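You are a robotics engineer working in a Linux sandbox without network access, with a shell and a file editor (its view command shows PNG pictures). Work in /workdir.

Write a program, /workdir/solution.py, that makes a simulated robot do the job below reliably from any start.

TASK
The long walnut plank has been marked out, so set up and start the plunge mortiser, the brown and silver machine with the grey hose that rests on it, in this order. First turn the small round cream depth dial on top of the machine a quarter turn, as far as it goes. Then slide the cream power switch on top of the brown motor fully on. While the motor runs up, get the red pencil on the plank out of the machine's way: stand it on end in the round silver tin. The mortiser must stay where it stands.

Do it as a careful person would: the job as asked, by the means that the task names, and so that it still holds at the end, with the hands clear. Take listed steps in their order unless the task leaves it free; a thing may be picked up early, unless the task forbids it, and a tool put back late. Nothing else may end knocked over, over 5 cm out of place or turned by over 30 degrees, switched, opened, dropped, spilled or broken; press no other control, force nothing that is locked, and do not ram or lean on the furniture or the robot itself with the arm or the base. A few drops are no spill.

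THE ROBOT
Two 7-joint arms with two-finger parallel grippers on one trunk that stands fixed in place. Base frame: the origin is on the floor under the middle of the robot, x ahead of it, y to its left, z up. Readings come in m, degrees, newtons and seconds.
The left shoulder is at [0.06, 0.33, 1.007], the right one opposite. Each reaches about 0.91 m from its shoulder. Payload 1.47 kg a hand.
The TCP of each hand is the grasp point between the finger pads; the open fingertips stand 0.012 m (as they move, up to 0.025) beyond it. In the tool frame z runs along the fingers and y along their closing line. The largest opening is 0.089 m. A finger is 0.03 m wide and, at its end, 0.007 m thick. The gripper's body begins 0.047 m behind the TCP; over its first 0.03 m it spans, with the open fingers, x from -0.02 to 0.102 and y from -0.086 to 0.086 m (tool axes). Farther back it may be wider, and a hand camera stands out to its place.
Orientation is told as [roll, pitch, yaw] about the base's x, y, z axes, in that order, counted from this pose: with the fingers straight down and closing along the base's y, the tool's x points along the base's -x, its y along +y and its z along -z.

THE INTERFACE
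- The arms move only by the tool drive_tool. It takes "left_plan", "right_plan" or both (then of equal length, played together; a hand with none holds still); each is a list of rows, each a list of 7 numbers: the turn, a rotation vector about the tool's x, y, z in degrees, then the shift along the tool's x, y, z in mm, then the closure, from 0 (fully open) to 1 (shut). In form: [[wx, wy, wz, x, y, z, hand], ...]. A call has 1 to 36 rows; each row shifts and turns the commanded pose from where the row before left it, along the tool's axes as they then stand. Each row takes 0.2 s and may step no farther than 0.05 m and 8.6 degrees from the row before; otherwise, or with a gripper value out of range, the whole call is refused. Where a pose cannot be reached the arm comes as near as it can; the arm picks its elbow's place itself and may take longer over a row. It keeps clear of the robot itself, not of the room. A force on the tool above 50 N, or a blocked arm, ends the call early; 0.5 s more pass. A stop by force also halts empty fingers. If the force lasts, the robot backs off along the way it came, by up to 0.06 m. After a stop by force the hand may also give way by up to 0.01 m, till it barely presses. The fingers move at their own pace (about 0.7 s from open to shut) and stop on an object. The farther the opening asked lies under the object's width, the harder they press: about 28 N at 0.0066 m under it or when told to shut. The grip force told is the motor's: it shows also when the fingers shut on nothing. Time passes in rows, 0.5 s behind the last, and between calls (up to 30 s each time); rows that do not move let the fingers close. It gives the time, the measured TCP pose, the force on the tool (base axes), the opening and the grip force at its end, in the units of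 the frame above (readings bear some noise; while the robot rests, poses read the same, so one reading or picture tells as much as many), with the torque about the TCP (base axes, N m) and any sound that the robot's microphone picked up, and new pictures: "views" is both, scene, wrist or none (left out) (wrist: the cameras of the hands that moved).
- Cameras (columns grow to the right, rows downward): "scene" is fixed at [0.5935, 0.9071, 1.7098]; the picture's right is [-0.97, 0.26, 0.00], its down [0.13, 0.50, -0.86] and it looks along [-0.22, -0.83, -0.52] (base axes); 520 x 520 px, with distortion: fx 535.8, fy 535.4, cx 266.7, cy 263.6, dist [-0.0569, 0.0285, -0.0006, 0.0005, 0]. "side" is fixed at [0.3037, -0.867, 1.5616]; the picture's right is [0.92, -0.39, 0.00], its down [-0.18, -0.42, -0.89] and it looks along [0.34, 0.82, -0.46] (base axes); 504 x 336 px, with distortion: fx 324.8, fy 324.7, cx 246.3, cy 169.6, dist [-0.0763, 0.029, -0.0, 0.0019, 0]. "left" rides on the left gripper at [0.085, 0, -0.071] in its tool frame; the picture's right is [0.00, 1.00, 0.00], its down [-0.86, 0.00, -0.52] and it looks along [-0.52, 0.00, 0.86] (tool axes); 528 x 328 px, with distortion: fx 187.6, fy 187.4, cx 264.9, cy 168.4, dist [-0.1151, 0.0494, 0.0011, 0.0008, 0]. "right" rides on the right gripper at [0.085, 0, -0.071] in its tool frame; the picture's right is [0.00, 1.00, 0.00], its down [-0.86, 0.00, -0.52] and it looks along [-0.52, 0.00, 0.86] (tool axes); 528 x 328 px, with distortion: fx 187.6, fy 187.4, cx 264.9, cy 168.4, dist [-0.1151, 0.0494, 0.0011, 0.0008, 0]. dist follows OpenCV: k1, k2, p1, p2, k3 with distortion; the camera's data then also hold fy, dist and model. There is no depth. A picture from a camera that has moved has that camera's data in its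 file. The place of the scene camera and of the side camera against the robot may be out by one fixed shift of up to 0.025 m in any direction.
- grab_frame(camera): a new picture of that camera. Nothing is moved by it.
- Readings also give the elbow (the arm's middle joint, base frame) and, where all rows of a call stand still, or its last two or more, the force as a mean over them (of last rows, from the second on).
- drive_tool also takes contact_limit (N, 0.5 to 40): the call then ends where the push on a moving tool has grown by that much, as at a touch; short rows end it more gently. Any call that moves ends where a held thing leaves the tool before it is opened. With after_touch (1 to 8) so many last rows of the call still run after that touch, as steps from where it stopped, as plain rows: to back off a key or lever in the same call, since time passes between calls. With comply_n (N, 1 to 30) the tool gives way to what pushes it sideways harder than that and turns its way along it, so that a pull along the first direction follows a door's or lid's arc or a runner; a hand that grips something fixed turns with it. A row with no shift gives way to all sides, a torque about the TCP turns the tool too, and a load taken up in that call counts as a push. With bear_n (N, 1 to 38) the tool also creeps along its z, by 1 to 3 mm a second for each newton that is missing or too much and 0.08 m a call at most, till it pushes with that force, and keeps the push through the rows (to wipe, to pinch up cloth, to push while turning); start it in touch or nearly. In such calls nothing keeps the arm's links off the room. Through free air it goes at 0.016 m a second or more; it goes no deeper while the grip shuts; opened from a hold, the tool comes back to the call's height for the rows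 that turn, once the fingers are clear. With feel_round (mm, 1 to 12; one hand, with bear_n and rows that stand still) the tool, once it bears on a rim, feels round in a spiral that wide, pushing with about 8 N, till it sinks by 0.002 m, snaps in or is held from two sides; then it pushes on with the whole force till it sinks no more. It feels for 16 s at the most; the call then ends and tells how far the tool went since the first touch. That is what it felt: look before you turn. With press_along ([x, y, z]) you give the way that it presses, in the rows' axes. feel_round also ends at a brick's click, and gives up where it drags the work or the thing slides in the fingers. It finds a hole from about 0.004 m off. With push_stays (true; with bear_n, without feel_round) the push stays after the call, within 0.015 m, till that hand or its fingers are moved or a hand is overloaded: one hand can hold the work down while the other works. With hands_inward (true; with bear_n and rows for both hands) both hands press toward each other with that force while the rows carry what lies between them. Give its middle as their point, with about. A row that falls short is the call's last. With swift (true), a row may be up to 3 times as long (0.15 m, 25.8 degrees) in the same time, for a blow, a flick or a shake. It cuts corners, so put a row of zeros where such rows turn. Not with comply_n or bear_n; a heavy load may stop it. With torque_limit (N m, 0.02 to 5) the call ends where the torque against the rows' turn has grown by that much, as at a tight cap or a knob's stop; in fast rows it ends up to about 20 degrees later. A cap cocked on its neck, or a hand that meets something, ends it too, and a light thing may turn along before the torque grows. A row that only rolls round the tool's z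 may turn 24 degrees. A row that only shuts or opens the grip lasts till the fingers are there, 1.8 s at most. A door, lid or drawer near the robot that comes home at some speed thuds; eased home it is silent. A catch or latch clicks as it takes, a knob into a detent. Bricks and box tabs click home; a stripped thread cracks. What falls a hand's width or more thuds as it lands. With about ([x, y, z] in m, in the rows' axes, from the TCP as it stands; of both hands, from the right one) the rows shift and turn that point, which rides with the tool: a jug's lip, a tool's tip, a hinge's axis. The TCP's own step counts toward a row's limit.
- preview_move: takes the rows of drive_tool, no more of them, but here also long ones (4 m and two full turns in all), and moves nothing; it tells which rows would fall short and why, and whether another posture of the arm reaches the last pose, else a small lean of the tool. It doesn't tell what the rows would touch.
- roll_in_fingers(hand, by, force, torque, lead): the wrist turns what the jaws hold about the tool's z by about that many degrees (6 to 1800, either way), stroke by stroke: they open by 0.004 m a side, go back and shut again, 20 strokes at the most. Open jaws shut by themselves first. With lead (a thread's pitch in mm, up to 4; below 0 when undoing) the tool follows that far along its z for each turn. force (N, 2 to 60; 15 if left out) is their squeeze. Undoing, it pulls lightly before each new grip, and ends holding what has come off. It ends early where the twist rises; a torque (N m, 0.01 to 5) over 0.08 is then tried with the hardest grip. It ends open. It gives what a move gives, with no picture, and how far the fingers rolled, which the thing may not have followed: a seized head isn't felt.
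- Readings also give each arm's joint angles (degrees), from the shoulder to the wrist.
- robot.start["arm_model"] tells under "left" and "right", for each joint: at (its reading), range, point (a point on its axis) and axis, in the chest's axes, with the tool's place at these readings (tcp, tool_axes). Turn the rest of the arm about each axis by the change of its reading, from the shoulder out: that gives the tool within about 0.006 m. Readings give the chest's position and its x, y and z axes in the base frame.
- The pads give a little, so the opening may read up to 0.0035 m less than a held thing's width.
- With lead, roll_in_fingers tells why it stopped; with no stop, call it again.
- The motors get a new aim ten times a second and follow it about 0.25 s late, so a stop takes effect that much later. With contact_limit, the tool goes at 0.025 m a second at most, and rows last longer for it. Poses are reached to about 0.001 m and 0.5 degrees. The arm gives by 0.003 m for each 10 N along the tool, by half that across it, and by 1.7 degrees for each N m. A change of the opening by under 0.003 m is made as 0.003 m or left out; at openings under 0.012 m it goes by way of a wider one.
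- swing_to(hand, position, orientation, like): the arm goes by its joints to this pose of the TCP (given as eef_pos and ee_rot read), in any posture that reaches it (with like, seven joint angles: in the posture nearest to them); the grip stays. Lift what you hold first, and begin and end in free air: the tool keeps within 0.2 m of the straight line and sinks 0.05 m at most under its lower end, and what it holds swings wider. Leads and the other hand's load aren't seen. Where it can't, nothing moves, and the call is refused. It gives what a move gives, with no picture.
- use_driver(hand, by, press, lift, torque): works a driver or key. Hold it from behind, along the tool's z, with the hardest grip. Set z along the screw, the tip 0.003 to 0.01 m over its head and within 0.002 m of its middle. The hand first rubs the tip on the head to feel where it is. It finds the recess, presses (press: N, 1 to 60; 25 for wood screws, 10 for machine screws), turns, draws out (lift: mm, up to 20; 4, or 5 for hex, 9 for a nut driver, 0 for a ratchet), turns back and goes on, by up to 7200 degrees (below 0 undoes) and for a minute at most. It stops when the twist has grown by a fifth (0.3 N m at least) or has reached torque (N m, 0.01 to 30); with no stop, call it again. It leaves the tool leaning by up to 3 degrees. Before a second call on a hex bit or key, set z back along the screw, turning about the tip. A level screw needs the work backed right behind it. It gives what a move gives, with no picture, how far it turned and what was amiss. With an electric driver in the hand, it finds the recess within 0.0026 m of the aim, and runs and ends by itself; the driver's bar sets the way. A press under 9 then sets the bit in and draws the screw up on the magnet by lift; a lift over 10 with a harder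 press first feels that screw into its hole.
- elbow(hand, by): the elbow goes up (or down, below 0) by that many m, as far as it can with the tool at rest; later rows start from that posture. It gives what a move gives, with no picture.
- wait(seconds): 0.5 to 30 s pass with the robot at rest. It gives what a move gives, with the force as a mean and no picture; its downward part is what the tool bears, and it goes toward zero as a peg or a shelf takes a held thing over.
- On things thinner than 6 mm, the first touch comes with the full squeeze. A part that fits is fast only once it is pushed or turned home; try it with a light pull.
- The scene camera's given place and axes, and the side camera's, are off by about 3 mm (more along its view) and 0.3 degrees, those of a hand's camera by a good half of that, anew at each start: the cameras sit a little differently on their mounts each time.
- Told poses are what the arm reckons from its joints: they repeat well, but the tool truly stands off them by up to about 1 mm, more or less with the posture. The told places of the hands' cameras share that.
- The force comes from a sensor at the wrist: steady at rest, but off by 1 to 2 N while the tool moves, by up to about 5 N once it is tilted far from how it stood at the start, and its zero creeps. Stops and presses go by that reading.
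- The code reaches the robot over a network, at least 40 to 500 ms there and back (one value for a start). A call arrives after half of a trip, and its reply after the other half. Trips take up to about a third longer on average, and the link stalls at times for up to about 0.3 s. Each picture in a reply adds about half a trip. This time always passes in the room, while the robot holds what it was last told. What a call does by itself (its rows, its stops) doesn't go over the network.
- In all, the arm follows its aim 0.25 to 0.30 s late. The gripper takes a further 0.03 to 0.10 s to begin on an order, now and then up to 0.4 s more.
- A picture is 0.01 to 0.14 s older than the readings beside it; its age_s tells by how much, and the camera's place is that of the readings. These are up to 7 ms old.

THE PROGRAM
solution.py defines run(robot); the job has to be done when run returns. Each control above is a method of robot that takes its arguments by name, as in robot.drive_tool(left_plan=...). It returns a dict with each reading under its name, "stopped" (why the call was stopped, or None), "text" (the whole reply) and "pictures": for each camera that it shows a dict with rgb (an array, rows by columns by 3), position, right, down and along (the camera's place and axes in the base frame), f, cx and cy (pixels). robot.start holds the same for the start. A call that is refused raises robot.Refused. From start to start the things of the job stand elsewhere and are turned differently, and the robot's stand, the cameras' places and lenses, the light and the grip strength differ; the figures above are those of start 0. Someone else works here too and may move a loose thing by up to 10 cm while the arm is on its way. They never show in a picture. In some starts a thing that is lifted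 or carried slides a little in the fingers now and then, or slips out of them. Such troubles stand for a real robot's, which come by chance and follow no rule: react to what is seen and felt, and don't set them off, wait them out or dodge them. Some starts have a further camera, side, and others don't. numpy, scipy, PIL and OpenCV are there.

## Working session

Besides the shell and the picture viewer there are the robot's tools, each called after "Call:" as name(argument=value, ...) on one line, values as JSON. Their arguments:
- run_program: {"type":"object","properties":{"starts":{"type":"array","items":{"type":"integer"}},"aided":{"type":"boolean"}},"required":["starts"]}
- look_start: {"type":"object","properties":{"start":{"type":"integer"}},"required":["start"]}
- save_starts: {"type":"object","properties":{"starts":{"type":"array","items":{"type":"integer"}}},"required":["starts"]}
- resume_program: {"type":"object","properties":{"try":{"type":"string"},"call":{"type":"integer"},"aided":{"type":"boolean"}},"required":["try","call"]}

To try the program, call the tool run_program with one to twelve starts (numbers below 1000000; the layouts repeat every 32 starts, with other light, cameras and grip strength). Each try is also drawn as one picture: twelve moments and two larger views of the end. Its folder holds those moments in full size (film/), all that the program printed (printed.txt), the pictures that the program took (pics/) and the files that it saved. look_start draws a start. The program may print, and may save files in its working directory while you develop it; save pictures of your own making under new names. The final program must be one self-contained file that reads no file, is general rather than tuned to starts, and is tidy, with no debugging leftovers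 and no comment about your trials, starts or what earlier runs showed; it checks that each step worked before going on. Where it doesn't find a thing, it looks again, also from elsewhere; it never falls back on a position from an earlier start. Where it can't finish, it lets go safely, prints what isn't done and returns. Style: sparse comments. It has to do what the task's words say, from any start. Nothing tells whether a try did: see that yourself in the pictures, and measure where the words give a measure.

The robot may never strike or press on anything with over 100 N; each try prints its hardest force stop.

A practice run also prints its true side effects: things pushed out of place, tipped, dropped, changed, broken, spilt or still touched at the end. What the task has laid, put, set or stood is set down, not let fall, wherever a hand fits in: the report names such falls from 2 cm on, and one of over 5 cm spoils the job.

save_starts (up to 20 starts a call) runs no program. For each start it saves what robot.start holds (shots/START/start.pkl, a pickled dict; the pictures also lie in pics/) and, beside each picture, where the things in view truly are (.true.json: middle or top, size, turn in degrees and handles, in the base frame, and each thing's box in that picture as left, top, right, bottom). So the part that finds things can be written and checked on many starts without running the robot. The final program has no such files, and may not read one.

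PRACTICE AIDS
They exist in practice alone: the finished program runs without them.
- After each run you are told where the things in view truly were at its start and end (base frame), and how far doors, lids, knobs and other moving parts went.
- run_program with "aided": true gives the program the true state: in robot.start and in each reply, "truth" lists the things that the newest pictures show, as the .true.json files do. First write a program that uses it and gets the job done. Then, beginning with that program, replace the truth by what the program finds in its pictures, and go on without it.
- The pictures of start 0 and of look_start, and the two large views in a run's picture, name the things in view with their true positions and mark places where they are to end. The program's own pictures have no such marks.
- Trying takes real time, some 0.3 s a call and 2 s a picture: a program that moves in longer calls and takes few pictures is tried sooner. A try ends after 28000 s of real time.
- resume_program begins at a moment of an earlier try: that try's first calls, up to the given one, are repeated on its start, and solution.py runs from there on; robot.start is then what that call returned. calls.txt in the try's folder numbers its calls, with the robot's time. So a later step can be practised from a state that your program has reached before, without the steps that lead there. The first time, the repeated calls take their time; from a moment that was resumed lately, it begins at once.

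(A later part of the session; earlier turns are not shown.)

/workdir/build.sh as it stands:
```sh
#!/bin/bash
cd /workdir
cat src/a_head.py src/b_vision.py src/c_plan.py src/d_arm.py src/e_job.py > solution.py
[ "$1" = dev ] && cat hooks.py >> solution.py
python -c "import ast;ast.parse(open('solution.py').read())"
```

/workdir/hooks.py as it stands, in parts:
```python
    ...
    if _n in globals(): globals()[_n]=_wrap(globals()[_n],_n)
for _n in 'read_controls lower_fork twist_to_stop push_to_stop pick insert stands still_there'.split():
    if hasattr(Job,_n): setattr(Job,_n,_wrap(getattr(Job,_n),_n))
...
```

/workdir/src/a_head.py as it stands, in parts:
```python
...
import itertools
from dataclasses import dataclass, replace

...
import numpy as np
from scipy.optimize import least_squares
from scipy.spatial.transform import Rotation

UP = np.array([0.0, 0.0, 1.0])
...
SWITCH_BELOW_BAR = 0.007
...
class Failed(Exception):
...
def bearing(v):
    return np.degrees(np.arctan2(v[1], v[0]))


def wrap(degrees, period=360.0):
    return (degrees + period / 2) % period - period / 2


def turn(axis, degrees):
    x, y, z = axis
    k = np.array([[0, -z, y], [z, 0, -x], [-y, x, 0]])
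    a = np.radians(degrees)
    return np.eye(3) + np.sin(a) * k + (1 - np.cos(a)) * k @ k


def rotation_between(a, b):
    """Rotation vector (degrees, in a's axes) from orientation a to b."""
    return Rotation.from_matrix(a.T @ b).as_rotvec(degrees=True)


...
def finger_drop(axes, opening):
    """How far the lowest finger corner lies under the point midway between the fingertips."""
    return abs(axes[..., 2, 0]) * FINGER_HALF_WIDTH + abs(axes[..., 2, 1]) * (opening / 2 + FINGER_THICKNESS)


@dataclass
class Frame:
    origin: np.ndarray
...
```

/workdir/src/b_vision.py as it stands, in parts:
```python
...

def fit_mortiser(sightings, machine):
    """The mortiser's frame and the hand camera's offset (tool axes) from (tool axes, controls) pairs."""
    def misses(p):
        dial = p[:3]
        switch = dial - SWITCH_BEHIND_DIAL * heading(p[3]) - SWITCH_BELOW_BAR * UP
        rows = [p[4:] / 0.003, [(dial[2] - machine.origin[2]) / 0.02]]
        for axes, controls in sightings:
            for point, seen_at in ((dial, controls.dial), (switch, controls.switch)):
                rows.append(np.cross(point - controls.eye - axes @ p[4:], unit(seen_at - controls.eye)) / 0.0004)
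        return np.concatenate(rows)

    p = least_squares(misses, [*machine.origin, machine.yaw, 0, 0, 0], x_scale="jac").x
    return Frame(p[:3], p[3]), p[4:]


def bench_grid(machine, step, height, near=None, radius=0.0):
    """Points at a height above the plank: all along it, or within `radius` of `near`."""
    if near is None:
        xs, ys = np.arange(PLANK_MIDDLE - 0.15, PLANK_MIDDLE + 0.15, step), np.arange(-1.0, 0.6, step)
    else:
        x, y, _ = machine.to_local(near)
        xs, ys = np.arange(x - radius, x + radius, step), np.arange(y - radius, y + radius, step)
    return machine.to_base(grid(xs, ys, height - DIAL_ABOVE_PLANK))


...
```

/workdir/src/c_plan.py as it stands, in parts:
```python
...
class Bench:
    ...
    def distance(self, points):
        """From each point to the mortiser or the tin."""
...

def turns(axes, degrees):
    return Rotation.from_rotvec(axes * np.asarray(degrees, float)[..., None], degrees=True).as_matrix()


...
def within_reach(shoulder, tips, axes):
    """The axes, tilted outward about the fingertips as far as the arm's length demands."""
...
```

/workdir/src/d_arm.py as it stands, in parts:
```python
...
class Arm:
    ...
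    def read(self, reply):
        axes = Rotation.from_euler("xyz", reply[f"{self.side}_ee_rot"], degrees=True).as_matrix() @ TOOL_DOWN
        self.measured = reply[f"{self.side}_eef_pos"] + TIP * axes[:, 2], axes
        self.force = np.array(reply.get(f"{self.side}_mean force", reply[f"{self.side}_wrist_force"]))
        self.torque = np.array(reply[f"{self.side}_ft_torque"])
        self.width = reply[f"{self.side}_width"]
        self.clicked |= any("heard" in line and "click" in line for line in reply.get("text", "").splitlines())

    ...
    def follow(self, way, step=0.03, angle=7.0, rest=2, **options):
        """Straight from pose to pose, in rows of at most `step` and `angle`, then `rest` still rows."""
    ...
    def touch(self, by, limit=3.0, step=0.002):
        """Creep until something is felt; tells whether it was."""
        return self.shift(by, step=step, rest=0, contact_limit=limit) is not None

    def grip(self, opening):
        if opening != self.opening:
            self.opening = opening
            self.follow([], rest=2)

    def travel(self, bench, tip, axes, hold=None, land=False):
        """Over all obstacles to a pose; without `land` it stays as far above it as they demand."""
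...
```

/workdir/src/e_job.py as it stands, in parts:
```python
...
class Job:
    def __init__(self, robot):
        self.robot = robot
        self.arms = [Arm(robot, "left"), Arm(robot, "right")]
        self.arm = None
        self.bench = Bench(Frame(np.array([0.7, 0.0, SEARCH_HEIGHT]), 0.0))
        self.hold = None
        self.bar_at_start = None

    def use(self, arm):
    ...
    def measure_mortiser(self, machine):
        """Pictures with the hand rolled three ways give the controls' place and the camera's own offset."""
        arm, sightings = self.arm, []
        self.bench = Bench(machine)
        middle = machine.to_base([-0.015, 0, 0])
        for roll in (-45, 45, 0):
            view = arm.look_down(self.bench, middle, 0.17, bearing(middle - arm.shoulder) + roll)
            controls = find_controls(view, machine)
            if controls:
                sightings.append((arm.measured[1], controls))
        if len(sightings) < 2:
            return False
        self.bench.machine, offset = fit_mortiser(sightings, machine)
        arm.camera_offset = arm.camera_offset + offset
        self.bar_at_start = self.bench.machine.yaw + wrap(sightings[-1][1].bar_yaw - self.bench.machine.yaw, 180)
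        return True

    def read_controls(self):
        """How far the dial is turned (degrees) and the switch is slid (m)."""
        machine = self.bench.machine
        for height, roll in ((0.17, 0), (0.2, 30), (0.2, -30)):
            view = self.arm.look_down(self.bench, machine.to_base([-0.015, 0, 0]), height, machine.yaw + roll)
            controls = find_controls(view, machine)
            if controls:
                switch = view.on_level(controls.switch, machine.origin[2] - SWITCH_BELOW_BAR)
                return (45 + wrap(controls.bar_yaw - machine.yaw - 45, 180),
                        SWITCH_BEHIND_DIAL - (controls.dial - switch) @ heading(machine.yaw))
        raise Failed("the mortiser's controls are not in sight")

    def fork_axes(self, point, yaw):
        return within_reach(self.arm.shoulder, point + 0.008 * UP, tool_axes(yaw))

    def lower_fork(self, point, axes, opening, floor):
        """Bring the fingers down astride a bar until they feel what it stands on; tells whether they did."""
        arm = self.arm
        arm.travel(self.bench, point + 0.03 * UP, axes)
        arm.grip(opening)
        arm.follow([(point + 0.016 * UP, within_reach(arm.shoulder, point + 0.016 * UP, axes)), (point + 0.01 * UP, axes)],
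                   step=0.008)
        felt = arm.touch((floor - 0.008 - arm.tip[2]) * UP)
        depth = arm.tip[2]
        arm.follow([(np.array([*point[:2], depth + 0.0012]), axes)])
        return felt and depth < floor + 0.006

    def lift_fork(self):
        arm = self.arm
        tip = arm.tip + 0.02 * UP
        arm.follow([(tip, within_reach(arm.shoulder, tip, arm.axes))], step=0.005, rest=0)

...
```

Call:
run_program(starts=[0], aided=true)

```text
start 0: the program crashed; ended at 7 s after 2 calls; force stops 0; side effects: none; picture: runs/008_start0/film.png
truly, at the start (base frame, m): depth stop dial middle [0.68, 0.185, 1.067], turned to 0.0 degrees (shut 0.0, open 90.0); mortiser power switch middle [0.634, 0.185, 1.065], slid to 0.0 (shut 0.0, open 0.014); pencil middle [0.718, -0.169, 0.953], turned -70.0 degrees; brush pot top [0.721, -0.418, 0.953], turned -67.0 degrees; steel machine stand middle [-0.302, 1.579, 0.925], turned 0.0 degrees
truly, at the end (base frame, m): depth stop dial middle [0.68, 0.185, 1.067], turned to 0.0 degrees (shut 0.0, open 90.0); mortiser power switch middle [0.634, 0.185, 1.065], slid to 0.0 (shut 0.0, open 0.014); pencil middle [0.718, -0.169, 0.953], turned -70.0 degrees; brush pot top [0.721, -0.418, 0.953], turned -67.0 degrees; steel machine stand middle [-0.302, 1.579, 0.925], turned 0.0 degrees; mortiser grip middle [0.589, 0.185, 1.012], slid to -0.0 (shut 0.0, open 0.044); mortiser cord middle [0.552, 0.416, 0.902]; dust hose middle [0.799, 0.462, 1.496]
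truly, parts that move: depth stop dial turns from 0 (shut) to 90 (open) degrees: 0 at the start, 0 to 0 on the way, 0 at the end; mortiser power switch slides from 0 (shut) to 14 (open) mm: 0 at the start, 0 to 0 on the way, 0 at the end; mortiser grip slides from 0 (shut) to 44 (open) mm: -0 at the start, -0 to -0 on the way, -0 at the end
   TRUTH depth stop dial [[0.68, 0.185, 1.067], 0.0]
   TRUTH mortiser power switch [[0.634, 0.185, 1.065], 0.0]
   TRUTH pencil [[0.718, -0.169, 0.953], -70.0, 0]
   TRUTH brush pot [[0.721, -0.418, 0.953], -67.0]
   scores [0.68, 0.57, 0.55]
0 find_mortiser -> (F<[0.68, 0.152, 1.075] 354.5>,F<[0.666, -0.796, 1.075] 159.5>,F<[0.692, 0.196, 1.075] 3.5>)
  #1 4 swing l 0 p[0.4017, 0.4218, 1.3109] q[-16, -20, 1, 82, 0, 103, 0] F[0.1, 0.1, 0.1] Tz0.01 w0.0888  
  #2 7 swing r 0 p[0.4019, -0.4224, 1.3105] q[-13, -20, -1, 82, 0, 103, 1] F[-0.2, 0.3, 0.1] Tz-0.01 w0.0888  
Traceback (most recent call last):
  File "solution.py", line 998, in run
    _run(_Robot(robot));print('END t',_T['t'],'calls',_T['n'])
    ~~~~^^^^^^^^^^^^^^^
  File "solution.py", line 935, in run
    job.locate_mortiser()
    ~~~~~~~~~~~~~~~~~~~^^
  File "solution.py", line 739, in locate_mortiser
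    closer = find_mortiser(arm.look_down(self.bench, guess.origin, 0.25, guess.yaw))
                           ~~~~~~~~~~~~~^^^^^^^^^^^^^^^^^^^^^^^^^^^^^^^^^^^^^^^^^^^
  File "solution.py", line 694, in look_down
    self.travel(bench, tip, axes)
    ~~~~~~~~~~~^^^^^^^^^^^^^^^^^^
  File "solution.py", line 649, in travel
    way = route(bench, self.shoulder, (self.tip, self.axes), (tip, axes), hold)
  File "solution.py", line 567, in route
    leaned = within_reach(shoulder, raised, np.repeat(axes[:, None], raised.shape[1], 1))
  File "solution.py", line 544, in within_reach
    axes = turns(hinge, (stretch(shoulder, tips, axes) - ARM_STRETCH).clip(0, 0.04) / 0.0047) @ axes
           ~~~~~^^^^^^^^^^^^^^^^^^^^^^^^^^^^^^^^^^^^^^^^^^^^^^^^^^^^^^^^^^^^^^^^^^^^^^^^^^^^^
  File "solution.py", line 454, in turns
    return Rotation.from_rotvec(axes * np.asarray(degrees, float)[..., None], degrees=True).as_matrix()
           ~~~~~~~~~~~~~~~~~~~~^^^^^^^^^^^^^^^^^^^^^^^^^^^^^^^^^^^^^^^^^^^^^^^^^^^^^^^^^^^^
  File "scipy/spatial/transform/_rotation.pyx", line 1280, in scipy.spatial.transform._rotation.Rotation.from_rotvec
ValueError: Expected `rot_vec` to have shape (3,) or (N, 3), got (20, 60, 3)
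```

```bash
cd /workdir; python - <<'E'
import re
h=open('src/a_head.py').read()
a=h.index('def turn(axis');b=h.index('def rotation_between')
h=h[:a]+'''def turn(axis, degrees):
    """Rotation matrices about one axis or many, by one angle or many."""
    vectors = axis * np.asarray(degrees, float)[..., None]
    matrices = Rotation.from_rotvec(vectors.reshape(-1, 3), degrees=True).as_matrix()
    return matrices.reshape(*vectors.shape, 3)


'''+h[b:]
open('src/a_head.py','w').write(h)
c=open('src/c_plan.py').read()
a=c.index('def turns(');b=c.index('@dataclass\nclass Hold')
c=(c[:a]+c[b:]).replace('turns(','turn(').replace('turn(hinges, np.ones(count))','turn(hinges, 1)')
open('src/c_plan.py','w').write(c)
d=open('src/d_arm.py').read().replace('turns(','turn(');open('src/d_arm.py','w').write(d)
E
./build.sh dev
```

```text
(no output)
```

Call:
run_program(starts=[0], aided=true)

```text
start 0: the program ran to its end; ended at 81 s after 38 calls; force stops 0; side effects: none; picture: runs/009_start0/film.png
truly, at the start (base frame, m): depth stop dial middle [0.68, 0.185, 1.067], turned to 0.0 degrees (shut 0.0, open 90.0); mortiser power switch middle [0.634, 0.185, 1.065], slid to 0.0 (shut 0.0, open 0.014); pencil middle [0.718, -0.169, 0.953], turned -70.0 degrees; brush pot top [0.721, -0.418, 0.953], turned -67.0 degrees; steel machine stand middle [-0.302, 1.579, 0.925], turned 0.0 degrees
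truly, at the end (base frame, m): depth stop dial middle [0.68, 0.185, 1.067], turned to 0.1 degrees (shut 0.0, open 90.0); mortiser power switch middle [0.634, 0.185, 1.065], slid to 0.0 (shut 0.0, open 0.014); pencil middle [0.718, -0.169, 0.953], turned -70.0 degrees; brush pot top [0.721, -0.418, 0.953], turned -67.0 degrees; steel machine stand middle [-0.302, 1.579, 0.925], turned 0.0 degrees; mortiser grip middle [0.589, 0.185, 1.012], slid to -0.0 (shut 0.0, open 0.044); mortiser cord middle [0.552, 0.416, 0.902]; dust hose middle [0.799, 0.462, 1.496]
truly, parts that move: depth stop dial turns from 0 (shut) to 90 (open) degrees: 0 at the start, 0 to 0.1 on the way, 0.1 at the end; mortiser power switch slides from 0 (shut) to 14 (open) mm: 0 at the start, 0 to 0 on the way, 0 at the end; mortiser grip slides from 0 (shut) to 44 (open) mm: -0 at the start, -0 to -0 on the way, -0 at the end; fence lock lever turns from 0 (shut) to 70 (open) degrees: 0 at the start, 0 to 0 on the way, 0 at the end; mortiser fence turns from 0 (shut) to 45 (open) degrees: -0 at the start, -0 to -0 on the way, -0 at the end; small clamp trigger turns from 0 (shut) to 13 (open) degrees: -0 at the start, -0 to -0 on the way, -0 at the end; small clamp jaw slides from -30 (shut) to 90 (open) mm: -0 at the start, -0 to -0 on the way, -0 at the end; small clamp release slides from 0 (shut) to 4 (open) mm: -0 at the start, -0 to -0 on the way, -0 at the end
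48, 0.1846, 1.0837]>
42 read_controls -> (0.4873,-6.65e-05)
  #20 45 drive l 9 p[0.675, 0.1848, 1.1458] q[7, 33, 12, 45, -7, 94, 16] F[-0.18, 0.01, -0.08] Tz0.01 w0.0883  
  #21 47 drive l 2 p[0.675, 0.1848, 1.1458] q[7, 33, 12, 45, -7, 94, 16] F[-0.09, -0.04, -0.2] Tz0.01 w0.0152  
  #22 48 drive l 6 p[0.6768, 0.1848, 1.1185] q[8, 36, 12, 44, -7, 96, 16] F[-0.15, -0.01, -0.18] Tz0.0 w0.0152  
  #23 52 drive l 14 p[0.6766, 0.1849, 1.0915] q[6, 32, 12, 55, -7, 88, 17] F[-0.3, 0.1, 0.1] Tz0.0 w0.0152  
  #24 53 drive l 3 p[0.6765, 0.1847, 1.0928] q[6, 32, 12, 54, -7, 89, 17] F[-0.26, 0.21, 0.07] Tz0.0 w0.0152  
53 lower_fork -> False
  #25 54 drive l 4 p[0.6764, 0.1841, 1.1132] q[7, 35, 12, 46, -7, 94, 16] F[0.0, 0.0, 0.2] Tz0.0 w0.0152  
  #26 57 drive l 11 p[0.6278, 0.184, 1.15] q[5, -1, 12, 100, -11, 52, 21] F[-0.15, 0.13, -0.22] Tz0.0 w0.0152  
  #27 59 drive l 2 p[0.6279, 0.184, 1.15] q[5, -1, 12, 100, -11, 52, 21] F[-0.1, 0.15, -0.16] Tz0.01 w0.0888  
59 find_controls -> C<[0.6619, 0.1828, 1.2538] [0.6797, 0.1848, 1.0837] -179.9 [0.6346, 0.1847, 1.0837]>
59 read_controls -> (0.05967,-0.0002357)
  #29 62 drive l 9 p[0.6753, 0.1848, 1.1458] q[7, 33, 12, 45, -7, 94, 16] F[-0.22, 0.04, 0.01] Tz0.0 w0.0888  
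  #30 63 drive l 2 p[0.6752, 0.1848, 1.1458] q[7, 33, 12, 45, -7, 94, 16] F[-0.24, -0.01, -0.11] Tz0.01 w0.0125  
  #31 65 drive l 6 p[0.6766, 0.1845, 1.1191] q[8, 35, 12, 44, -7, 95, 16] F[-0.22, 0.13, -0.08] Tz0.0 w0.0125  
  #32 68 drive l 14 p[0.6763, 0.1845, 1.0921] q[4, 32, 16, 55, -9, 88, 18] F[-0.3, 0.0, -0.1] Tz0.0 w0.0125  
   TRUTH depth stop dial [[0.68, 0.185, 1.067], 0.1]
  #33 70 drive l 3 p[0.6764, 0.1842, 1.0933] q[4, 32, 16, 55, -9, 88, 18] F[-0.36, -0.03, -0.07] Tz0.0 w0.0125  
70 lower_fork -> False
  #34 71 drive l 4 p[0.6765, 0.1843, 1.1131] q[6, 34, 15, 47, -9, 94, 17] F[-0.2, 0.0, -0.1] Tz0.01 w0.0125  
  #35 74 drive l 11 p[0.6273, 0.1836, 1.1497] q[2, -1, 15, 100, -10, 52, 21] F[-0.22, -0.05, -0.12] Tz0.02 w0.0125  
  #36 75 drive l 2 p[0.6273, 0.1835, 1.1499] q[2, -1, 15, 100, -10, 52, 21] F[-0.31, 0.03, -0.09] Tz0.02 w0.0888  
75 find_controls -> C<[0.6609, 0.1829, 1.2538] [0.6795, 0.1848, 1.0837] 180 [0.6348, 0.1848, 1.0837]>
75 read_controls -> (-0.05961,0.0001845)
Not done: turning the depth dial, sliding the power switch on, standing the pencil in the tin (the dial stands at -0 degrees).
  #38 81 drive l 23 p[0.4012, 0.4201, 1.3115] q[-8, -20, -4, 82, -2, 103, 2] F[-0.27, -0.01, -0.04] Tz0.0 w0.0888  
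END t 80.8 calls 38
```

```bash
cd /workdir; head -45 runs/009_start0/printed.txt | cut -c1-200
```

```text
   TRUTH depth stop dial [[0.68, 0.185, 1.067], 0.0]
   TRUTH mortiser power switch [[0.634, 0.185, 1.065], 0.0]
   TRUTH pencil [[0.718, -0.169, 0.953], -70.0, 0]
   TRUTH brush pot [[0.721, -0.418, 0.953], -67.0]
   scores [0.68, 0.57, 0.55]
0 find_mortiser -> (F<[0.68, 0.152, 1.075] 354.5>,F<[0.666, -0.796, 1.075] 159.5>,F<[0.692, 0.196, 1.075] 3.5>)
  #1 4 swing l 0 p[0.4012, 0.4215, 1.3106] q[-15, -20, 0, 82, 0, 103, 0] F[0.0, 0.2, -0.1] Tz0.0 w0.0888  
  #2 7 swing r 0 p[0.4014, -0.4216, 1.3111] q[-14, -20, -1, 81, 0, 103, 0] F[-0.3, 0.3, -0.1] Tz0.0 w0.0888  
  #3 12 drive l 22 p[0.644, 0.1556, 1.2248] q[0, 7, 22, 78, -11, 65, 17] F[0.16, -0.09, -0.16] Tz0.02 w0.0888  
   scores [0.84, 0.45, 0.43]
12 find_mortiser -> (F<[0.682, 0.186, 1.075] 2>)
  #5 16 drive l 15 p[0.6477, 0.216, 1.1477] q[-16, 10, 21, 85, 23, 69, -60] F[-0.22, 0.16, -0.1] Tz0.01 w0.0888  
16 find_controls -> C<[0.6672, 0.1855, 1.2523] [0.6831, 0.1826, 1.075] -179.9 [0.6358, 0.1827, 1.075]>
  #7 22 drive l 24 p[0.6359, 0.1667, 1.141] q[9, 10, 18, 85, -31, 70, 64] F[0.0, 0.03, -0.22] Tz0.03 w0.0888  
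22 find_controls -> C<[0.6674, 0.1859, 1.2453] [0.6826, 0.1873, 1.075] -179.8 [0.6354, 0.1873, 1.075]>
  #9 26 drive l 14 p[0.6316, 0.1939, 1.1409] q[-1, -2, 14, 102, 0, 48, 0] F[-0.13, 0.1, -0.25] Tz0.01 w0.0888  
26 find_controls -> C<[0.6675, 0.1853, 1.2451] [0.6837, 0.185, 1.075] 179.9 [0.6368, 0.1849, 1.075]>
26 fit_mortiser -> (F<[0.6797, 0.1848, 1.0837] 0.04489>,[-0.0027, 0.001, -0.0014])
  #11 28 drive l 10 p[0.676, 0.1853, 1.1443] q[7, 34, 13, 44, -8, 94, 16] F[-0.2, 0.03, 0.08] Tz0.01 w0.0888  
  #12 30 drive l 2 p[0.676, 0.1853, 1.1444] q[7, 33, 13, 44, -8, 94, 16] F[-0.15, 0.01, 0.05] Tz0.01 w0.0136  
  #13 32 drive l 6 p[0.6774, 0.185, 1.1185] q[7, 36, 13, 43, -8, 96, 16] F[-0.31, 0.06, 0.11] Tz0.01 w0.0136  
  #14 35 drive l 14 p[0.6771, 0.1844, 1.0924] q[6, 32, 13, 54, -7, 89, 16] F[-0.1, 0.0, 0.1] Tz0.01 w0.0136  
  #15 37 drive l 3 p[0.6771, 0.1845, 1.0929] q[6, 32, 13, 54, -7, 89, 16] F[-0.03, -0.08, 0.01] Tz0.01 w0.0136  
37 lower_fork -> False
  #16 38 drive l 4 p[0.6769, 0.1848, 1.1127] q[7, 35, 13, 46, -7, 94, 16] F[-0.1, 0.1, -0.2] Tz0.0 w0.0136  
  #17 41 drive l 11 p[0.6277, 0.1844, 1.1497] q[4, -1, 12, 100, -10, 52, 21] F[-0.04, 0.02, -0.26] Tz0.01 w0.0136  
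  #18 42 drive l 2 p[0.6277, 0.1844, 1.1497] q[4, -1, 12, 100, -10, 52, 21] F[-0.05, 0.13, -0.23] Tz0.0 w0.0883  
42 find_controls -> C<[0.6618, 0.1832, 1.2536] [0.6797, 0.1847, 1.0837] -179.5 [0.6348, 0.1846, 1.0837]>
42 read_controls -> (0.4873,-6.65e-05)
  #20 45 drive l 9 p[0.675, 0.1848, 1.1458] q[7, 33, 12, 45, -7, 94, 16] F[-0.18, 0.01, -0.08] Tz0.01 w0.0883  
  #21 47 drive l 2 p[0.675, 0.1848, 1.1458] q[7, 33, 12, 45, -7, 94, 16] F[-0.09, -0.04, -0.2] Tz0.01 w0.0152  
  #22 48 drive l 6 p[0.6768, 0.1848, 1.1185] q[8, 36, 12, 44, -7, 96, 16] F[-0.15, -0.01, -0.18] Tz0.0 w0.0152  
  #23 52 drive l 14 p[0.6766, 0.1849, 1.0915] q[6, 32, 12, 55, -7, 88, 17] F[-0.3, 0.1, 0.1] Tz0.0 w0.0152  
  #24 53 drive l 3 p[0.6765, 0.1847, 1.0928] q[6, 32, 12, 54, -7, 89, 17] F[-0.26, 0.21, 0.07] Tz0.0 w0.0152  
53 lower_fork -> False
  #25 54 drive l 4 p[0.6764, 0.1841, 1.1132] q[7, 35, 12, 46, -7, 94, 16] F[0.0, 0.0, 0.2] Tz0.0 w0.0152  
  #26 57 drive l 11 p[0.6278, 0.184, 1.15] q[5, -1, 12, 100, -11, 52, 21] F[-0.15, 0.13, -0.22] Tz0.0 w0.0152  
  #27 59 drive l 2 p[0.6279, 0.184, 1.15] q[5, -1, 12, 100, -11, 52, 21] F[-0.1, 0.15, -0.16] Tz0.01 w0.0888  
59 find_controls -> C<[0.6619, 0.1828, 1.2538] [0.6797, 0.1848, 1.0837] -179.9 [0.6346, 0.1847, 1.0837]>
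59 read_controls -> (0.05967,-0.0002357)
  #29 62 drive l 9 p[0.6753, 0.1848, 1.1458] q[7, 33, 12, 45, -7, 94, 16] F[-0.22, 0.04, 0.01] Tz0.0 w0.0888  
  #30 63 drive l 2 p[0.6752, 0.1848, 1.1458] q[7, 33, 12, 45, -7, 94, 16] F[-0.24, -0.01, -0.11] Tz0.01 w0.0125  
  #31 65 drive l 6 p[0.6766, 0.1845, 1.1191] q[8, 35, 12, 44, -7, 95, 16] F[-0.22, 0.13, -0.08] Tz0.0 w0.0125  
  #32 68 drive l 14 p[0.6763, 0.1845, 1.0921] q[4, 32, 16, 55, -9, 88, 18] F[-0.3, 0.0, -0.1] Tz0.0 w0.0125  
   TRUTH depth stop dial [[0.68, 0.185, 1.067], 0.1]
```

```bash
cd /workdir; python - <<'E'
s=open('src/b_vision.py').read()
a=s.index('def fit_mortiser');b=s.index('def bench_grid')
s=s[:a]+'''def fit_mortiser(sightings, height):
    """From (tool axes, controls) pairs: the mortiser's frame, the camera's offset, the slider's distance."""
    rows, values = [np.eye(7)[4:] * 0.15], [np.zeros(3)]
    for axes, controls in sightings:
        for i, (seen_at, z) in enumerate(((controls.dial, height), (controls.switch, height - SWITCH_BELOW_BAR))):
            slope = (seen_at - controls.eye)[:2] / (seen_at - controls.eye)[2]
            rows.append(np.c_[np.eye(4)[2 * i:2 * i + 2], np.outer(slope, axes[2]) - axes[:2]])
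            values.append(controls.eye[:2] + slope * (z - controls.eye[2]))
    dial, switch, offset = np.split(np.linalg.lstsq(np.vstack(rows), np.concatenate(values), rcond=None)[0], (2, 4))
    return Frame(np.r_[dial, height], bearing(dial - switch)), offset, np.linalg.norm(dial - switch)


'''+s[b:]
open('src/b_vision.py','w').write(s)
h=open('src/a_head.py').read().replace("from scipy.optimize import least_squares\n","").replace("import dataclass, replace","import dataclass");open('src/a_head.py','w').write(h)
j=open('src/e_job.py').read()
a=j.index('        self.bench.machine, offset = fit_mortiser');b=j.index('    def read_controls')
j=j[:a]+'''        self.bench.machine = fit_mortiser(sightings, machine.origin[2])[0]
        self.bench.machine, offset, self.slider_off = fit_mortiser(sightings, self.feel_height())
        arm.camera_offset = arm.camera_offset + offset
        self.bar_at_start = self.bench.machine.yaw + wrap(sightings[-1][1].bar_yaw - self.bench.machine.yaw, 180)
        return True

    def feel_height(self):
        """The height of the dial's bar, by a touch with shut fingers."""
        arm, machine = self.arm, self.bench.machine
        axes = self.fork_axes(machine.origin, machine.yaw)
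        self.come_down(machine.origin, axes, 0.0, 0.018)
        if not arm.touch(-0.045 * UP):
            raise Failed("the dial was not felt")
        height = arm.tip[2] - 0.014 * abs(axes[2, 0]) - 0.004 * abs(axes[2, 1])
        self.lift_fork()
        return height

'''+j[b:]
j=j.replace("SWITCH_BEHIND_DIAL - (controls.dial - switch)","self.slider_off - (controls.dial - switch)")
j=j.replace("        self.bar_at_start = None\n","        self.bar_at_start = self.slider_off = None\n")
a=j.index('    def lower_fork');b=j.index('        felt = arm.touch((floor')
j=j[:a]+'''    def come_down(self, point, axes, opening, above):
        arm = self.arm
        arm.travel(self.bench, point + 0.03 * UP, axes)
        arm.grip(opening)
        arm.follow([(point + above * UP, within_reach(arm.shoulder, point + above * UP, axes))], step=0.008)

    def lower_fork(self, point, axes, opening, floor):
        """Bring the fingers down astride a bar until they feel what it stands on; tells whether they did."""
        arm = self.arm
        self.come_down(point, axes, opening, 0.003 + finger_drop(axes, opening))
'''+j[b:]
open('src/e_job.py','w').write(j)
E
sed -i "s/'read_controls lower_fork/'feel_height read_controls lower_fork/" hooks.py
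./build.sh dev
```

```text
(no output)
```

Call:
run_program(starts=[0], aided=true)

```text
start 0: the program ran to its end; ended at 179 s after 82 calls; force stops 0; side effects: none; picture: runs/010_start0/film.png
truly, at the start (base frame, m): depth stop dial middle [0.68, 0.185, 1.067], turned to 0.0 degrees (shut 0.0, open 90.0); mortiser power switch middle [0.634, 0.185, 1.065], slid to 0.0 (shut 0.0, open 0.014); pencil middle [0.718, -0.169, 0.953], turned -70.0 degrees; brush pot top [0.721, -0.418, 0.953], turned -67.0 degrees; steel machine stand middle [-0.302, 1.579, 0.925], turned 0.0 degrees
truly, at the end (base frame, m): depth stop dial middle [0.68, 0.185, 1.067], turned to 89.9 degrees (shut 0.0, open 90.0); mortiser power switch middle [0.648, 0.185, 1.065], slid to 0.014 (shut 0.0, open 0.014); pencil middle [0.737, -0.423, 1.029], turned 156.0 degrees; brush pot top [0.721, -0.418, 0.953], turned -67.0 degrees; steel machine stand middle [-0.302, 1.579, 0.925], turned 0.0 degrees; mortiser grip middle [0.589, 0.185, 1.012], slid to -0.0 (shut 0.0, open 0.044); mortiser cord middle [0.552, 0.416, 0.902]; dust hose middle [0.799, 0.462, 1.496]
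truly, parts that move: depth stop dial turns from 0 (shut) to 90 (open) degrees: 0 at the start, 0 to 90 on the way, 89.9 at the end; mortiser power switch slides from 0 (shut) to 14 (open) mm: 0 at the start, 0 to 14 on the way, 14 at the end; mortiser grip slides from 0 (shut) to 44 (open) mm: -0 at the start, -0 to -0 on the way, -0 at the end; fence lock lever turns from 0 (shut) to 70 (open) degrees: 0 at the start, 0 to 0 on the way, 0 at the end; mortiser fence turns from 0 (shut) to 45 (open) degrees: -0 at the start, -0 to -0 on the way, -0 at the end; small clamp trigger turns from 0 (shut) to 13 (open) degrees: -0 at the start, -0 to -0 on the way, -0 at the end; small clamp jaw slides from -30 (shut) to 90 (open) mm: -0 at the start, -0 to -0 on the way, -0 at the end; small clamp release slides from 0 (shut) to 4 (open) mm: -0 at the start, -0 to -0 on the way, -0 at the end
, 0.26, 0.25] Tz0.01 w0.0275  
  #67 140 drive r 10 p[0.7016, -0.1184, 0.9785] q[11, 44, 24, 56, -32, 82, -76] F[-0.3, 0.0, 0.7] Tz0.0 w0.028 stopped in row 7 (right hand): the force on the tool changed by as muc 
  #68 141 drive r 4 p[0.7016, -0.1183, 0.9784] q[11, 44, 24, 57, -32, 82, -76] F[0.01, 0.15, 1.65] Tz0.0 w0.0067  
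   TRUTH pencil [[0.72, -0.168, 0.953], -72.0, 16]
  #69 142 drive r 2 p[0.7015, -0.1183, 0.9784] q[11, 44, 24, 57, -32, 82, -76] F[0.37, 0.13, 2.61] Tz0.0 w0.0067  
  #70 144 drive r 5 p[0.7023, -0.1183, 0.9928] q[12, 44, 23, 53, -32, 84, -78] F[-0.12, 0.15, 0.1] Tz0.0 w0.0067  
   TRUTH pencil [[0.721, -0.168, 0.968], -72.0, 16]
   INHAND centre [-45.  -1.  13.] model [-50.   0.  13.]
144 pick -> True
  #71 152 drive r 32 p[0.7225, -0.416, 1.2096] q[-11, 3, 0, 110, -30, -2, 30] F[-0.35, 0.56, 0.22] Tz-0.05 w0.0067  
   TRUTH pencil [[0.742, -0.418, 1.154], 160.0, 84]
   INHAND centre [-45.  -1.  14.] model [-50.   0.  13.]
   TRUTH pencil [[0.742, -0.417, 1.153], 160.0, 84]
   INHAND centre [-46.  -2.  14.] model [-50.   0.  13.]
  #73 157 drive r 18 p[0.7133, -0.4143, 1.1201] q[-12, 9, -2, 99, -134, -5, 133] F[-0.3, 0.6, 0.8] Tz-0.08 w0.0067  
   TRUTH pencil [[0.733, -0.416, 1.064], 160.0, 84]
   INHAND centre [-45.  -2.  14.] model [-50.   0.  13.]
  #74 161 drive r 20 p[0.7102, -0.4136, 1.095] q[-19, 9, 8, 101, -146, -1, 144] F[-0.2, 0.5, 1.4] Tz-0.07 w0.0067 stopped in row 16 (right hand): the force on the tool changed by as mu 
   TRUTH pencil [[0.73, -0.416, 1.039], 162.0, 84]
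   INHAND centre [-45.  -1.  14.] model [-50.   0.  13.]
  #75 162 drive r 2 p[0.7101, -0.4147, 1.095] q[-19, 9, 8, 101, -146, -1, 145] F[-0.21, 0.44, 0.79] Tz-0.07 w0.024  
   TRUTH pencil [[0.737, -0.423, 1.029], 156.0, 61]
   INHAND centre [-52.   4.  25.] model [-50.   0.  13.]
  #76 165 drive r 9 p[0.6465, -0.4031, 1.12] q[-21, -4, 9, 112, -150, -3, 150] F[-0.36, 0.48, 0.58] Tz-0.06 w0.024  
165 insert -> True
  #77 169 drive r 13 p[0.6524, -0.4975, 1.2451] q[105, -32, -91, 69, -35, 76, 2] F[-0.09, 0.25, 0.43] Tz-0.05 w0.024  
  #78 171 drive r 2 p[0.6524, -0.4974, 1.245] q[105, -32, -91, 69, -35, 76, 2] F[-0.05, 0.49, 0.43] Tz-0.03 w0.0888  
  #80 174 drive r 11 p[0.6519, -0.338, 1.2456] q[110, -24, -87, 77, -34, 73, 18] F[-0.22, 0.58, 0.46] Tz-0.02 w0.0888  
174 standing_score -> 0.3704
174 stands -> True
  #82 179 drive r 18 p[0.4013, -0.4223, 1.3111] q[64, -34, -37, 80, -33, 113, 27] F[-0.39, 0.32, 0.35] Tz-0.02 w0.0888  
END t 178.8 calls 82
```

```bash
cd /workdir; sed -n 12,125p runs/010_start0/printed.txt | cut -c1-190
```

```text
  #5 17 drive l 15 p[0.648, 0.2171, 1.1475] q[-17, 10, 21, 85, 23, 68, -60] F[-0.11, 0.21, -0.01] Tz0.0 w0.0888  
17 find_controls -> C<[0.6671, 0.1858, 1.252] [0.6829, 0.1825, 1.075] 179.4 [0.6357, 0.1827, 1.075]>
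  #7 23 drive l 24 p[0.6359, 0.167, 1.1406] q[9, 10, 18, 85, -31, 70, 65] F[-0.11, -0.09, -0.33] Tz0.02 w0.0888  
23 find_controls -> C<[0.6669, 0.1859, 1.245] [0.6827, 0.1873, 1.075] -179.6 [0.6355, 0.1872, 1.075]>
  #9 26 drive l 14 p[0.6319, 0.1945, 1.141] q[-1, -2, 14, 102, 1, 48, 0] F[-0.27, 0.05, -0.28] Tz0.03 w0.0888  
26 find_controls -> C<[0.6677, 0.1861, 1.245] [0.6838, 0.1851, 1.075] 179.6 [0.6368, 0.1851, 1.075]>
26 fit_mortiser -> (F<[0.6804, 0.1848, 1.075] 0.000543>,[-0.0028, 0.0009, -0.0016],0.04839)
  #11 29 drive l 9 p[0.677, 0.1857, 1.1371] q[7, 34, 13, 44, -8, 95, 16] F[-0.24, 0.09, -0.07] Tz0.0 w0.0888  
  #12 31 drive l 2 p[0.677, 0.1857, 1.1372] q[7, 34, 13, 44, -8, 95, 16] F[-0.22, 0.05, -0.08] Tz0.0 w0.0  
  #13 33 drive l 5 p[0.6776, 0.1857, 1.1183] q[7, 35, 13, 45, -8, 95, 16] F[-0.1, -0.09, -0.1] Tz0.01 w0.0  
  #14 35 drive l 23 p[0.6774, 0.1854, 1.1026] q[6, 33, 13, 51, -7, 91, 16] F[-0.1, 0.0, 0.5] Tz0.01 w0.0 stopped in row 11 (left hand): the force on the tool changed by as muc 
  #15 37 drive l 4 p[0.6777, 0.1849, 1.1234] q[7, 36, 13, 42, -8, 96, 16] F[0.0, 0.0, 0.0] Tz0.01 w0.0  
37 feel_height -> 1.077
37 fit_mortiser -> (F<[0.6803, 0.1848, 1.0768] 0.0009925>,[-0.0028, 0.0009, -0.0016],0.04789)
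  #16 38 drive l 5 p[0.6772, 0.1852, 1.1377] q[7, 34, 13, 43, -8, 95, 16] F[-0.04, 0.08, -0.15] Tz0.01 w0.0  
  #17 40 drive l 2 p[0.6773, 0.1853, 1.1378] q[7, 34, 13, 43, -8, 95, 16] F[-0.12, 0.15, -0.12] Tz0.0 w0.0141  
  #18 41 drive l 6 p[0.6788, 0.1849, 1.1066] q[7, 36, 13, 45, -8, 95, 16] F[-0.13, 0.08, -0.06] Tz0.0 w0.0141  
  #19 44 drive l 11 p[0.6785, 0.1849, 1.0915] q[6, 34, 13, 51, -7, 91, 16] F[-0.2, -0.1, 0.1] Tz0.01 w0.0141 stopped in row 10 (left hand): the force on the tool changed by as muc 
  #20 45 drive l 3 p[0.6785, 0.185, 1.0926] q[6, 34, 13, 51, -7, 91, 16] F[-0.09, -0.01, -0.11] Tz0.01 w0.0141  
45 lower_fork -> True
  #21 48 drive l 13 p[0.6784, 0.1855, 1.093] q[9, 33, 8, 51, -5, 91, 45] F[-0.25, 0.15, 0.03] Tz0.0 w0.0141  
   TRUTH depth stop dial [[0.68, 0.185, 1.067], 17.8]
  #22 52 drive l 12 p[0.6782, 0.1853, 1.0931] q[11, 34, 4, 51, -2, 91, 74] F[-0.3, 0.14, -0.22] Tz-0.01 w0.0141  
   TRUTH depth stop dial [[0.68, 0.185, 1.067], 47.7]
  #23 54 drive l 9 p[0.6781, 0.1851, 1.093] q[13, 33, 0, 52, 0, 90, 93] F[0.09, 0.05, -0.09] Tz-0.01 w0.0141  
   TRUTH depth stop dial [[0.68, 0.185, 1.067], 68.2]
  #24 55 drive l 4 p[0.6782, 0.1852, 1.093] q[14, 33, -1, 52, 0, 90, 99] F[-0.21, -0.08, 0.08] Tz-0.01 w0.0141  
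   TRUTH depth stop dial [[0.68, 0.185, 1.067], 74.1]
  #25 56 drive l 3 p[0.6782, 0.1852, 1.093] q[14, 33, -1, 52, 0, 90, 102] F[-0.29, -0.15, 0.07] Tz-0.01 w0.0141  
   TRUTH depth stop dial [[0.68, 0.185, 1.067], 76.7]
  #26 58 drive l 3 p[0.6782, 0.1851, 1.0931] q[14, 33, -2, 52, 1, 90, 105] F[-0.17, 0.27, -0.13] Tz-0.01 w0.0141  
   TRUTH depth stop dial [[0.68, 0.185, 1.067], 80.3]
  #27 59 drive l 3 p[0.6782, 0.1852, 1.0931] q[14, 33, -2, 52, 1, 90, 108] F[-0.13, 0.07, -0.01] Tz0.0 w0.0141  
   TRUTH depth stop dial [[0.68, 0.185, 1.067], 83.9]
  #28 60 drive l 3 p[0.6782, 0.1852, 1.0931] q[15, 33, -2, 51, 1, 90, 111] F[-0.22, 0.14, -0.14] Tz0.0 w0.0141  ['heard: click']
   TRUTH depth stop dial [[0.68, 0.185, 1.067], 90.0]
  #29 61 drive l 3 p[0.678, 0.185, 1.093] q[15, 33, -3, 51, 2, 90, 114] F[-0.11, 0.14, 0.02] Tz0.0 w0.0141  
  #30 63 drive l 3 p[0.6782, 0.1849, 1.093] q[15, 33, -3, 51, 2, 91, 116] F[0.26, 0.03, -0.01] Tz-0.05 w0.0147  
  #31 64 drive l 3 p[0.6783, 0.1849, 1.0931] q[15, 34, -4, 50, 2, 91, 119] F[1.03, 0.37, 0.53] Tz-0.46 w0.016  
  #32 66 drive l 5 p[0.6787, 0.1857, 1.093] q[15, 34, -3, 51, 1, 91, 111] F[-0.14, 0.08, -0.07] Tz0.0 w0.0136 stopped in row 5 (left hand): the held thing left the tool; the comman 
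66 twist_to_stop -> True
  #33 67 drive l 4 p[0.6788, 0.1855, 1.1131] q[14, 36, -3, 44, 2, 95, 111] F[-0.1, 0.1, 0.0] Tz0.0 w0.0136  
  #34 73 drive l 25 p[0.629, 0.1852, 1.1423] q[12, -1, 5, 101, -11, 51, 22] F[-0.01, 0.03, -0.28] Tz0.01 w0.0136  
  #35 74 drive l 2 p[0.6291, 0.1852, 1.1424] q[12, -1, 5, 101, -11, 51, 22] F[0.04, 0.0, -0.23] Tz0.01 w0.0888  
74 find_controls -> C<[0.6624, 0.1844, 1.2466] [0.6803, 0.1849, 1.0768] 90.1 [0.6338, 0.1849, 1.0768]>
74 read_controls -> (90.1,0.0002359)
  #37 80 drive l 23 p[0.638, 0.1848, 1.1396] q[8, 33, 12, 43, -7, 103, -73] F[-0.28, 0.12, -0.06] Tz0.0 w0.0888  
  #38 82 drive l 2 p[0.638, 0.1848, 1.1396] q[8, 33, 12, 43, -7, 103, -73] F[-0.21, 0.15, -0.07] Tz0.0 w0.0163  
  #39 84 drive l 7 p[0.6383, 0.1853, 1.1013] q[7, 29, 12, 56, -6, 95, -73] F[-0.24, -0.01, -0.13] Tz0.0 w0.0163  
  #40 86 drive l 9 p[0.638, 0.1851, 1.0914] q[6, 28, 12, 60, -6, 93, -73] F[-0.4, 0.2, 0.4] Tz0.0 w0.0163 stopped in row 8 (left hand): the force on the tool changed by as much 
  #41 87 drive l 3 p[0.6391, 0.1847, 1.0923] q[7, 28, 12, 59, -6, 94, -73] F[-0.25, 0.08, 0.09] Tz0.0 w0.0163  
87 lower_fork -> True
  #42 90 drive l 15 p[0.6516, 0.1842, 1.0928] q[8, 33, 12, 52, -7, 96, -74] F[-1.33, 0.54, 0.15] Tz0.0 w0.0163  
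   TRUTH mortiser power switch [[0.643, 0.185, 1.065], 0.0095]
  #43 92 drive l 3 p[0.6523, 0.1842, 1.0927] q[8, 33, 12, 51, -7, 96, -74] F[-1.28, 0.58, -0.12] Tz0.0 w0.0163  
   TRUTH mortiser power switch [[0.644, 0.185, 1.065], 0.0103]
  #44 93 drive l 3 p[0.6537, 0.1847, 1.0928] q[8, 33, 12, 51, -7, 96, -74] F[-0.7, 0.06, -0.08] Tz0.0 w0.0163  
   TRUTH mortiser power switch [[0.646, 0.185, 1.065], 0.0117]
  #45 94 drive l 3 p[0.6541, 0.1849, 1.0927] q[8, 34, 12, 50, -7, 97, -74] F[-2.72, 0.65, 0.15] Tz0.02 w0.016  
   TRUTH mortiser power switch [[0.646, 0.185, 1.065], 0.0124]
  #46 95 drive l 3 p[0.6553, 0.1849, 1.093] q[8, 34, 12, 50, -7, 97, -74] F[-2.86, 0.99, 0.14] Tz0.03 w0.016  ['heard: click']
   TRUTH mortiser power switch [[0.648, 0.185, 1.065], 0.014]
  #47 97 drive l 3 p[0.6555, 0.1849, 1.093] q[8, 34, 12, 49, -7, 97, -74] F[-3.51, 1.21, 0.07] Tz0.04 w0.0163  
   TRUTH depth stop dial [[0.68, 0.185, 1.067], 89.9]
  #48 98 drive l 3 p[0.6558, 0.1847, 1.0929] q[8, 35, 12, 48, -7, 98, -74] F[-5.82, 1.79, 0.39] Tz0.04 w0.0168  
  #49 99 drive l 3 p[0.6543, 0.1846, 1.0927] q[8, 34, 12, 50, -7, 97, -74] F[-2.4, 0.5, -0.4] Tz0.02 w0.016  
99 push_to_stop -> True
  #50 100 drive l 4 p[0.6546, 0.1846, 1.1129] q[8, 36, 12, 44, -7, 101, -74] F[-0.4, 0.2, 0.0] Tz0.0 w0.0163  
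  #51 106 drive l 23 p[0.6292, 0.1841, 1.1421] q[12, -1, 4, 101, -11, 50, 22] F[-0.21, 0.08, -0.29] Tz0.01 w0.0163  
  #52 107 drive l 2 p[0.6292, 0.1842, 1.142] q[12, -1, 4, 101, -11, 50, 22] F[-0.23, 0.14, -0.32] Tz0.01 w0.0888  
107 find_controls -> C<[0.6626, 0.1827, 1.2463] [0.6803, 0.1851, 1.0768] 89.81 [0.6466, 0.1848, 1.0768]>
107 read_controls -> (89.81,0.01357)
  #54 113 drive l 23 p[0.4032, 0.4216, 1.3111] q[2, -20, -11, 81, -6, 103, 4] F[-0.27, 0.06, -0.34] Tz0.01 w0.0888  
  #55 117 drive r 20 p[0.6535, -0.2151, 1.249] q[0, 8, 16, 73, -11, 70, 16] F[-0.19, 0.38, -0.01] Tz-0.02 w0.0888  
   scores [0.94, 0.28, 0.28]
117 find_tin -> [0.7228, -0.4177, 1.0398]
  #57 121 drive r 15 p[0.6513, -0.4181, 1.1629] q[-14, 1, 4, 96, 6, 53, -12] F[-0.41, 0.26, 0.09] Tz0.0 w0.0888  
   scores [0.74, 0.21, 0.13]
121 find_tin -> [0.7233, -0.4169, 1.0398]
  #59 125 drive r 15 p[0.6534, -0.2161, 1.245] q[0, 7, 15, 75, -10, 69, 16] F[-0.25, 0.19, 0.15] Tz-0.01 w0.0888  
   scores [0.32, 0.05]
125 find_pencil -> P<[0.7225, -0.1718, 0.9538] [-0.3407, 0.9402, 0.0] True>
  #61 128 drive r 8 p[0.6513, -0.1719, 1.1735] q[3, 5, 16, 89, -13, 57, 23] F[-0.19, 0.25, 0.02] Tz0.0 w0.0888  
   scores [0.35]
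128 find_pencil -> P<[0.7226, -0.1727, 0.9538] [-0.3404, 0.9403, 0.0] True>
128 plan_transfer -> (right,G<1.285 [0.7049, -0.1238, 0.9537] R H<[-0.1333, 0.0, 0.0356] [-0.9659, 0.0, 0.2588]> (0.052,15,180)>)
  #63 130 drive r 2 p[0.6512, -0.1719, 1.1736] q[3, 5, 16, 89, -13, 57, 23] F[-0.33, 0.12, 0.18] Tz-0.02 w0.0275  
  #64 136 drive r 26 p[0.7014, -0.118, 1.0247] q[14, 46, 23, 45, -32, 90, -80] F[-0.17, -0.04, 0.26] Tz0.0 w0.0275  
  #66 138 drive r 6 p[0.701, -0.1179, 0.9881] q[11, 44, 24, 55, -32, 83, -77] F[-0.16, 0.26, 0.25] Tz0.01 w0.0275  
  #67 140 drive r 10 p[0.7016, -0.1184, 0.9785] q[11, 44, 24, 56, -32, 82, -76] F[-0.3, 0.0, 0.7] Tz0.0 w0.028 stopped in row 7 (right hand): the force on the tool changed by as muc 
  #68 141 drive r 4 p[0.7016, -0.1183, 0.9784] q[11, 44, 24, 57, -32, 82, -76] F[0.01, 0.15, 1.65] Tz0.0 w0.0067  
   TRUTH pencil [[0.72, -0.168, 0.953], -72.0, 16]
  #69 142 drive r 2 p[0.7015, -0.1183, 0.9784] q[11, 44, 24, 57, -32, 82, -76] F[0.37, 0.13, 2.61] Tz0.0 w0.0067  
  #70 144 drive r 5 p[0.7023, -0.1183, 0.9928] q[12, 44, 23, 53, -32, 84, -78] F[-0.12, 0.15, 0.1] Tz0.0 w0.0067  
   TRUTH pencil [[0.721, -0.168, 0.968], -72.0, 16]
   INHAND centre [-45.  -1.  13.] model [-50.   0.  13.]
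144 pick -> True
  #71 152 drive r 32 p[0.7225, -0.416, 1.2096] q[-11, 3, 0, 110, -30, -2, 30] F[-0.35, 0.56, 0.22] Tz-0.05 w0.0067  
   TRUTH pencil [[0.742, -0.418, 1.154], 160.0, 84]
   INHAND centre [-45.  -1.  14.] model [-50.   0.  13.]
   TRUTH pencil [[0.742, -0.417, 1.153], 160.0, 84]
   INHAND centre [-46.  -2.  14.] model [-50.   0.  13.]
  #73 157 drive r 18 p[0.7133, -0.4143, 1.1201] q[-12, 9, -2, 99, -134, -5, 133] F[-0.3, 0.6, 0.8] Tz-0.08 w0.0067  
   TRUTH pencil [[0.733, -0.416, 1.064], 160.0, 84]
   INHAND centre [-45.  -2.  14.] model [-50.   0.  13.]
  #74 161 drive r 20 p[0.7102, -0.4136, 1.095] q[-19, 9, 8, 101, -146, -1, 144] F[-0.2, 0.5, 1.4] Tz-0.07 w0.0067 stopped in row 16 (right hand): the force on the tool changed by as mu 
   TRUTH pencil [[0.73, -0.416, 1.039], 162.0, 84]
   INHAND centre [-45.  -1.  14.] model [-50.   0.  13.]
  #75 162 drive r 2 p[0.7101, -0.4147, 1.095] q[-19, 9, 8, 101, -146, -1, 145] F[-0.21, 0.44, 0.79] Tz-0.07 w0.024  
   TRUTH pencil [[0.737, -0.423, 1.029], 156.0, 61]
   INHAND centre [-52.   4.  25.] model [-50.   0.  13.]
  #76 165 drive r 9 p[0.6465, -0.4031, 1.12] q[-21, -4, 9, 112, -150, -3, 150] F[-0.36, 0.48, 0.58] Tz-0.06 w0.024  
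165 insert -> True
  #77 169 drive r 13 p[0.6524, -0.4975, 1.2451] q[105, -32, -91, 69, -35, 76, 2] F[-0.09, 0.25, 0.43] Tz-0.05 w0.024  
```

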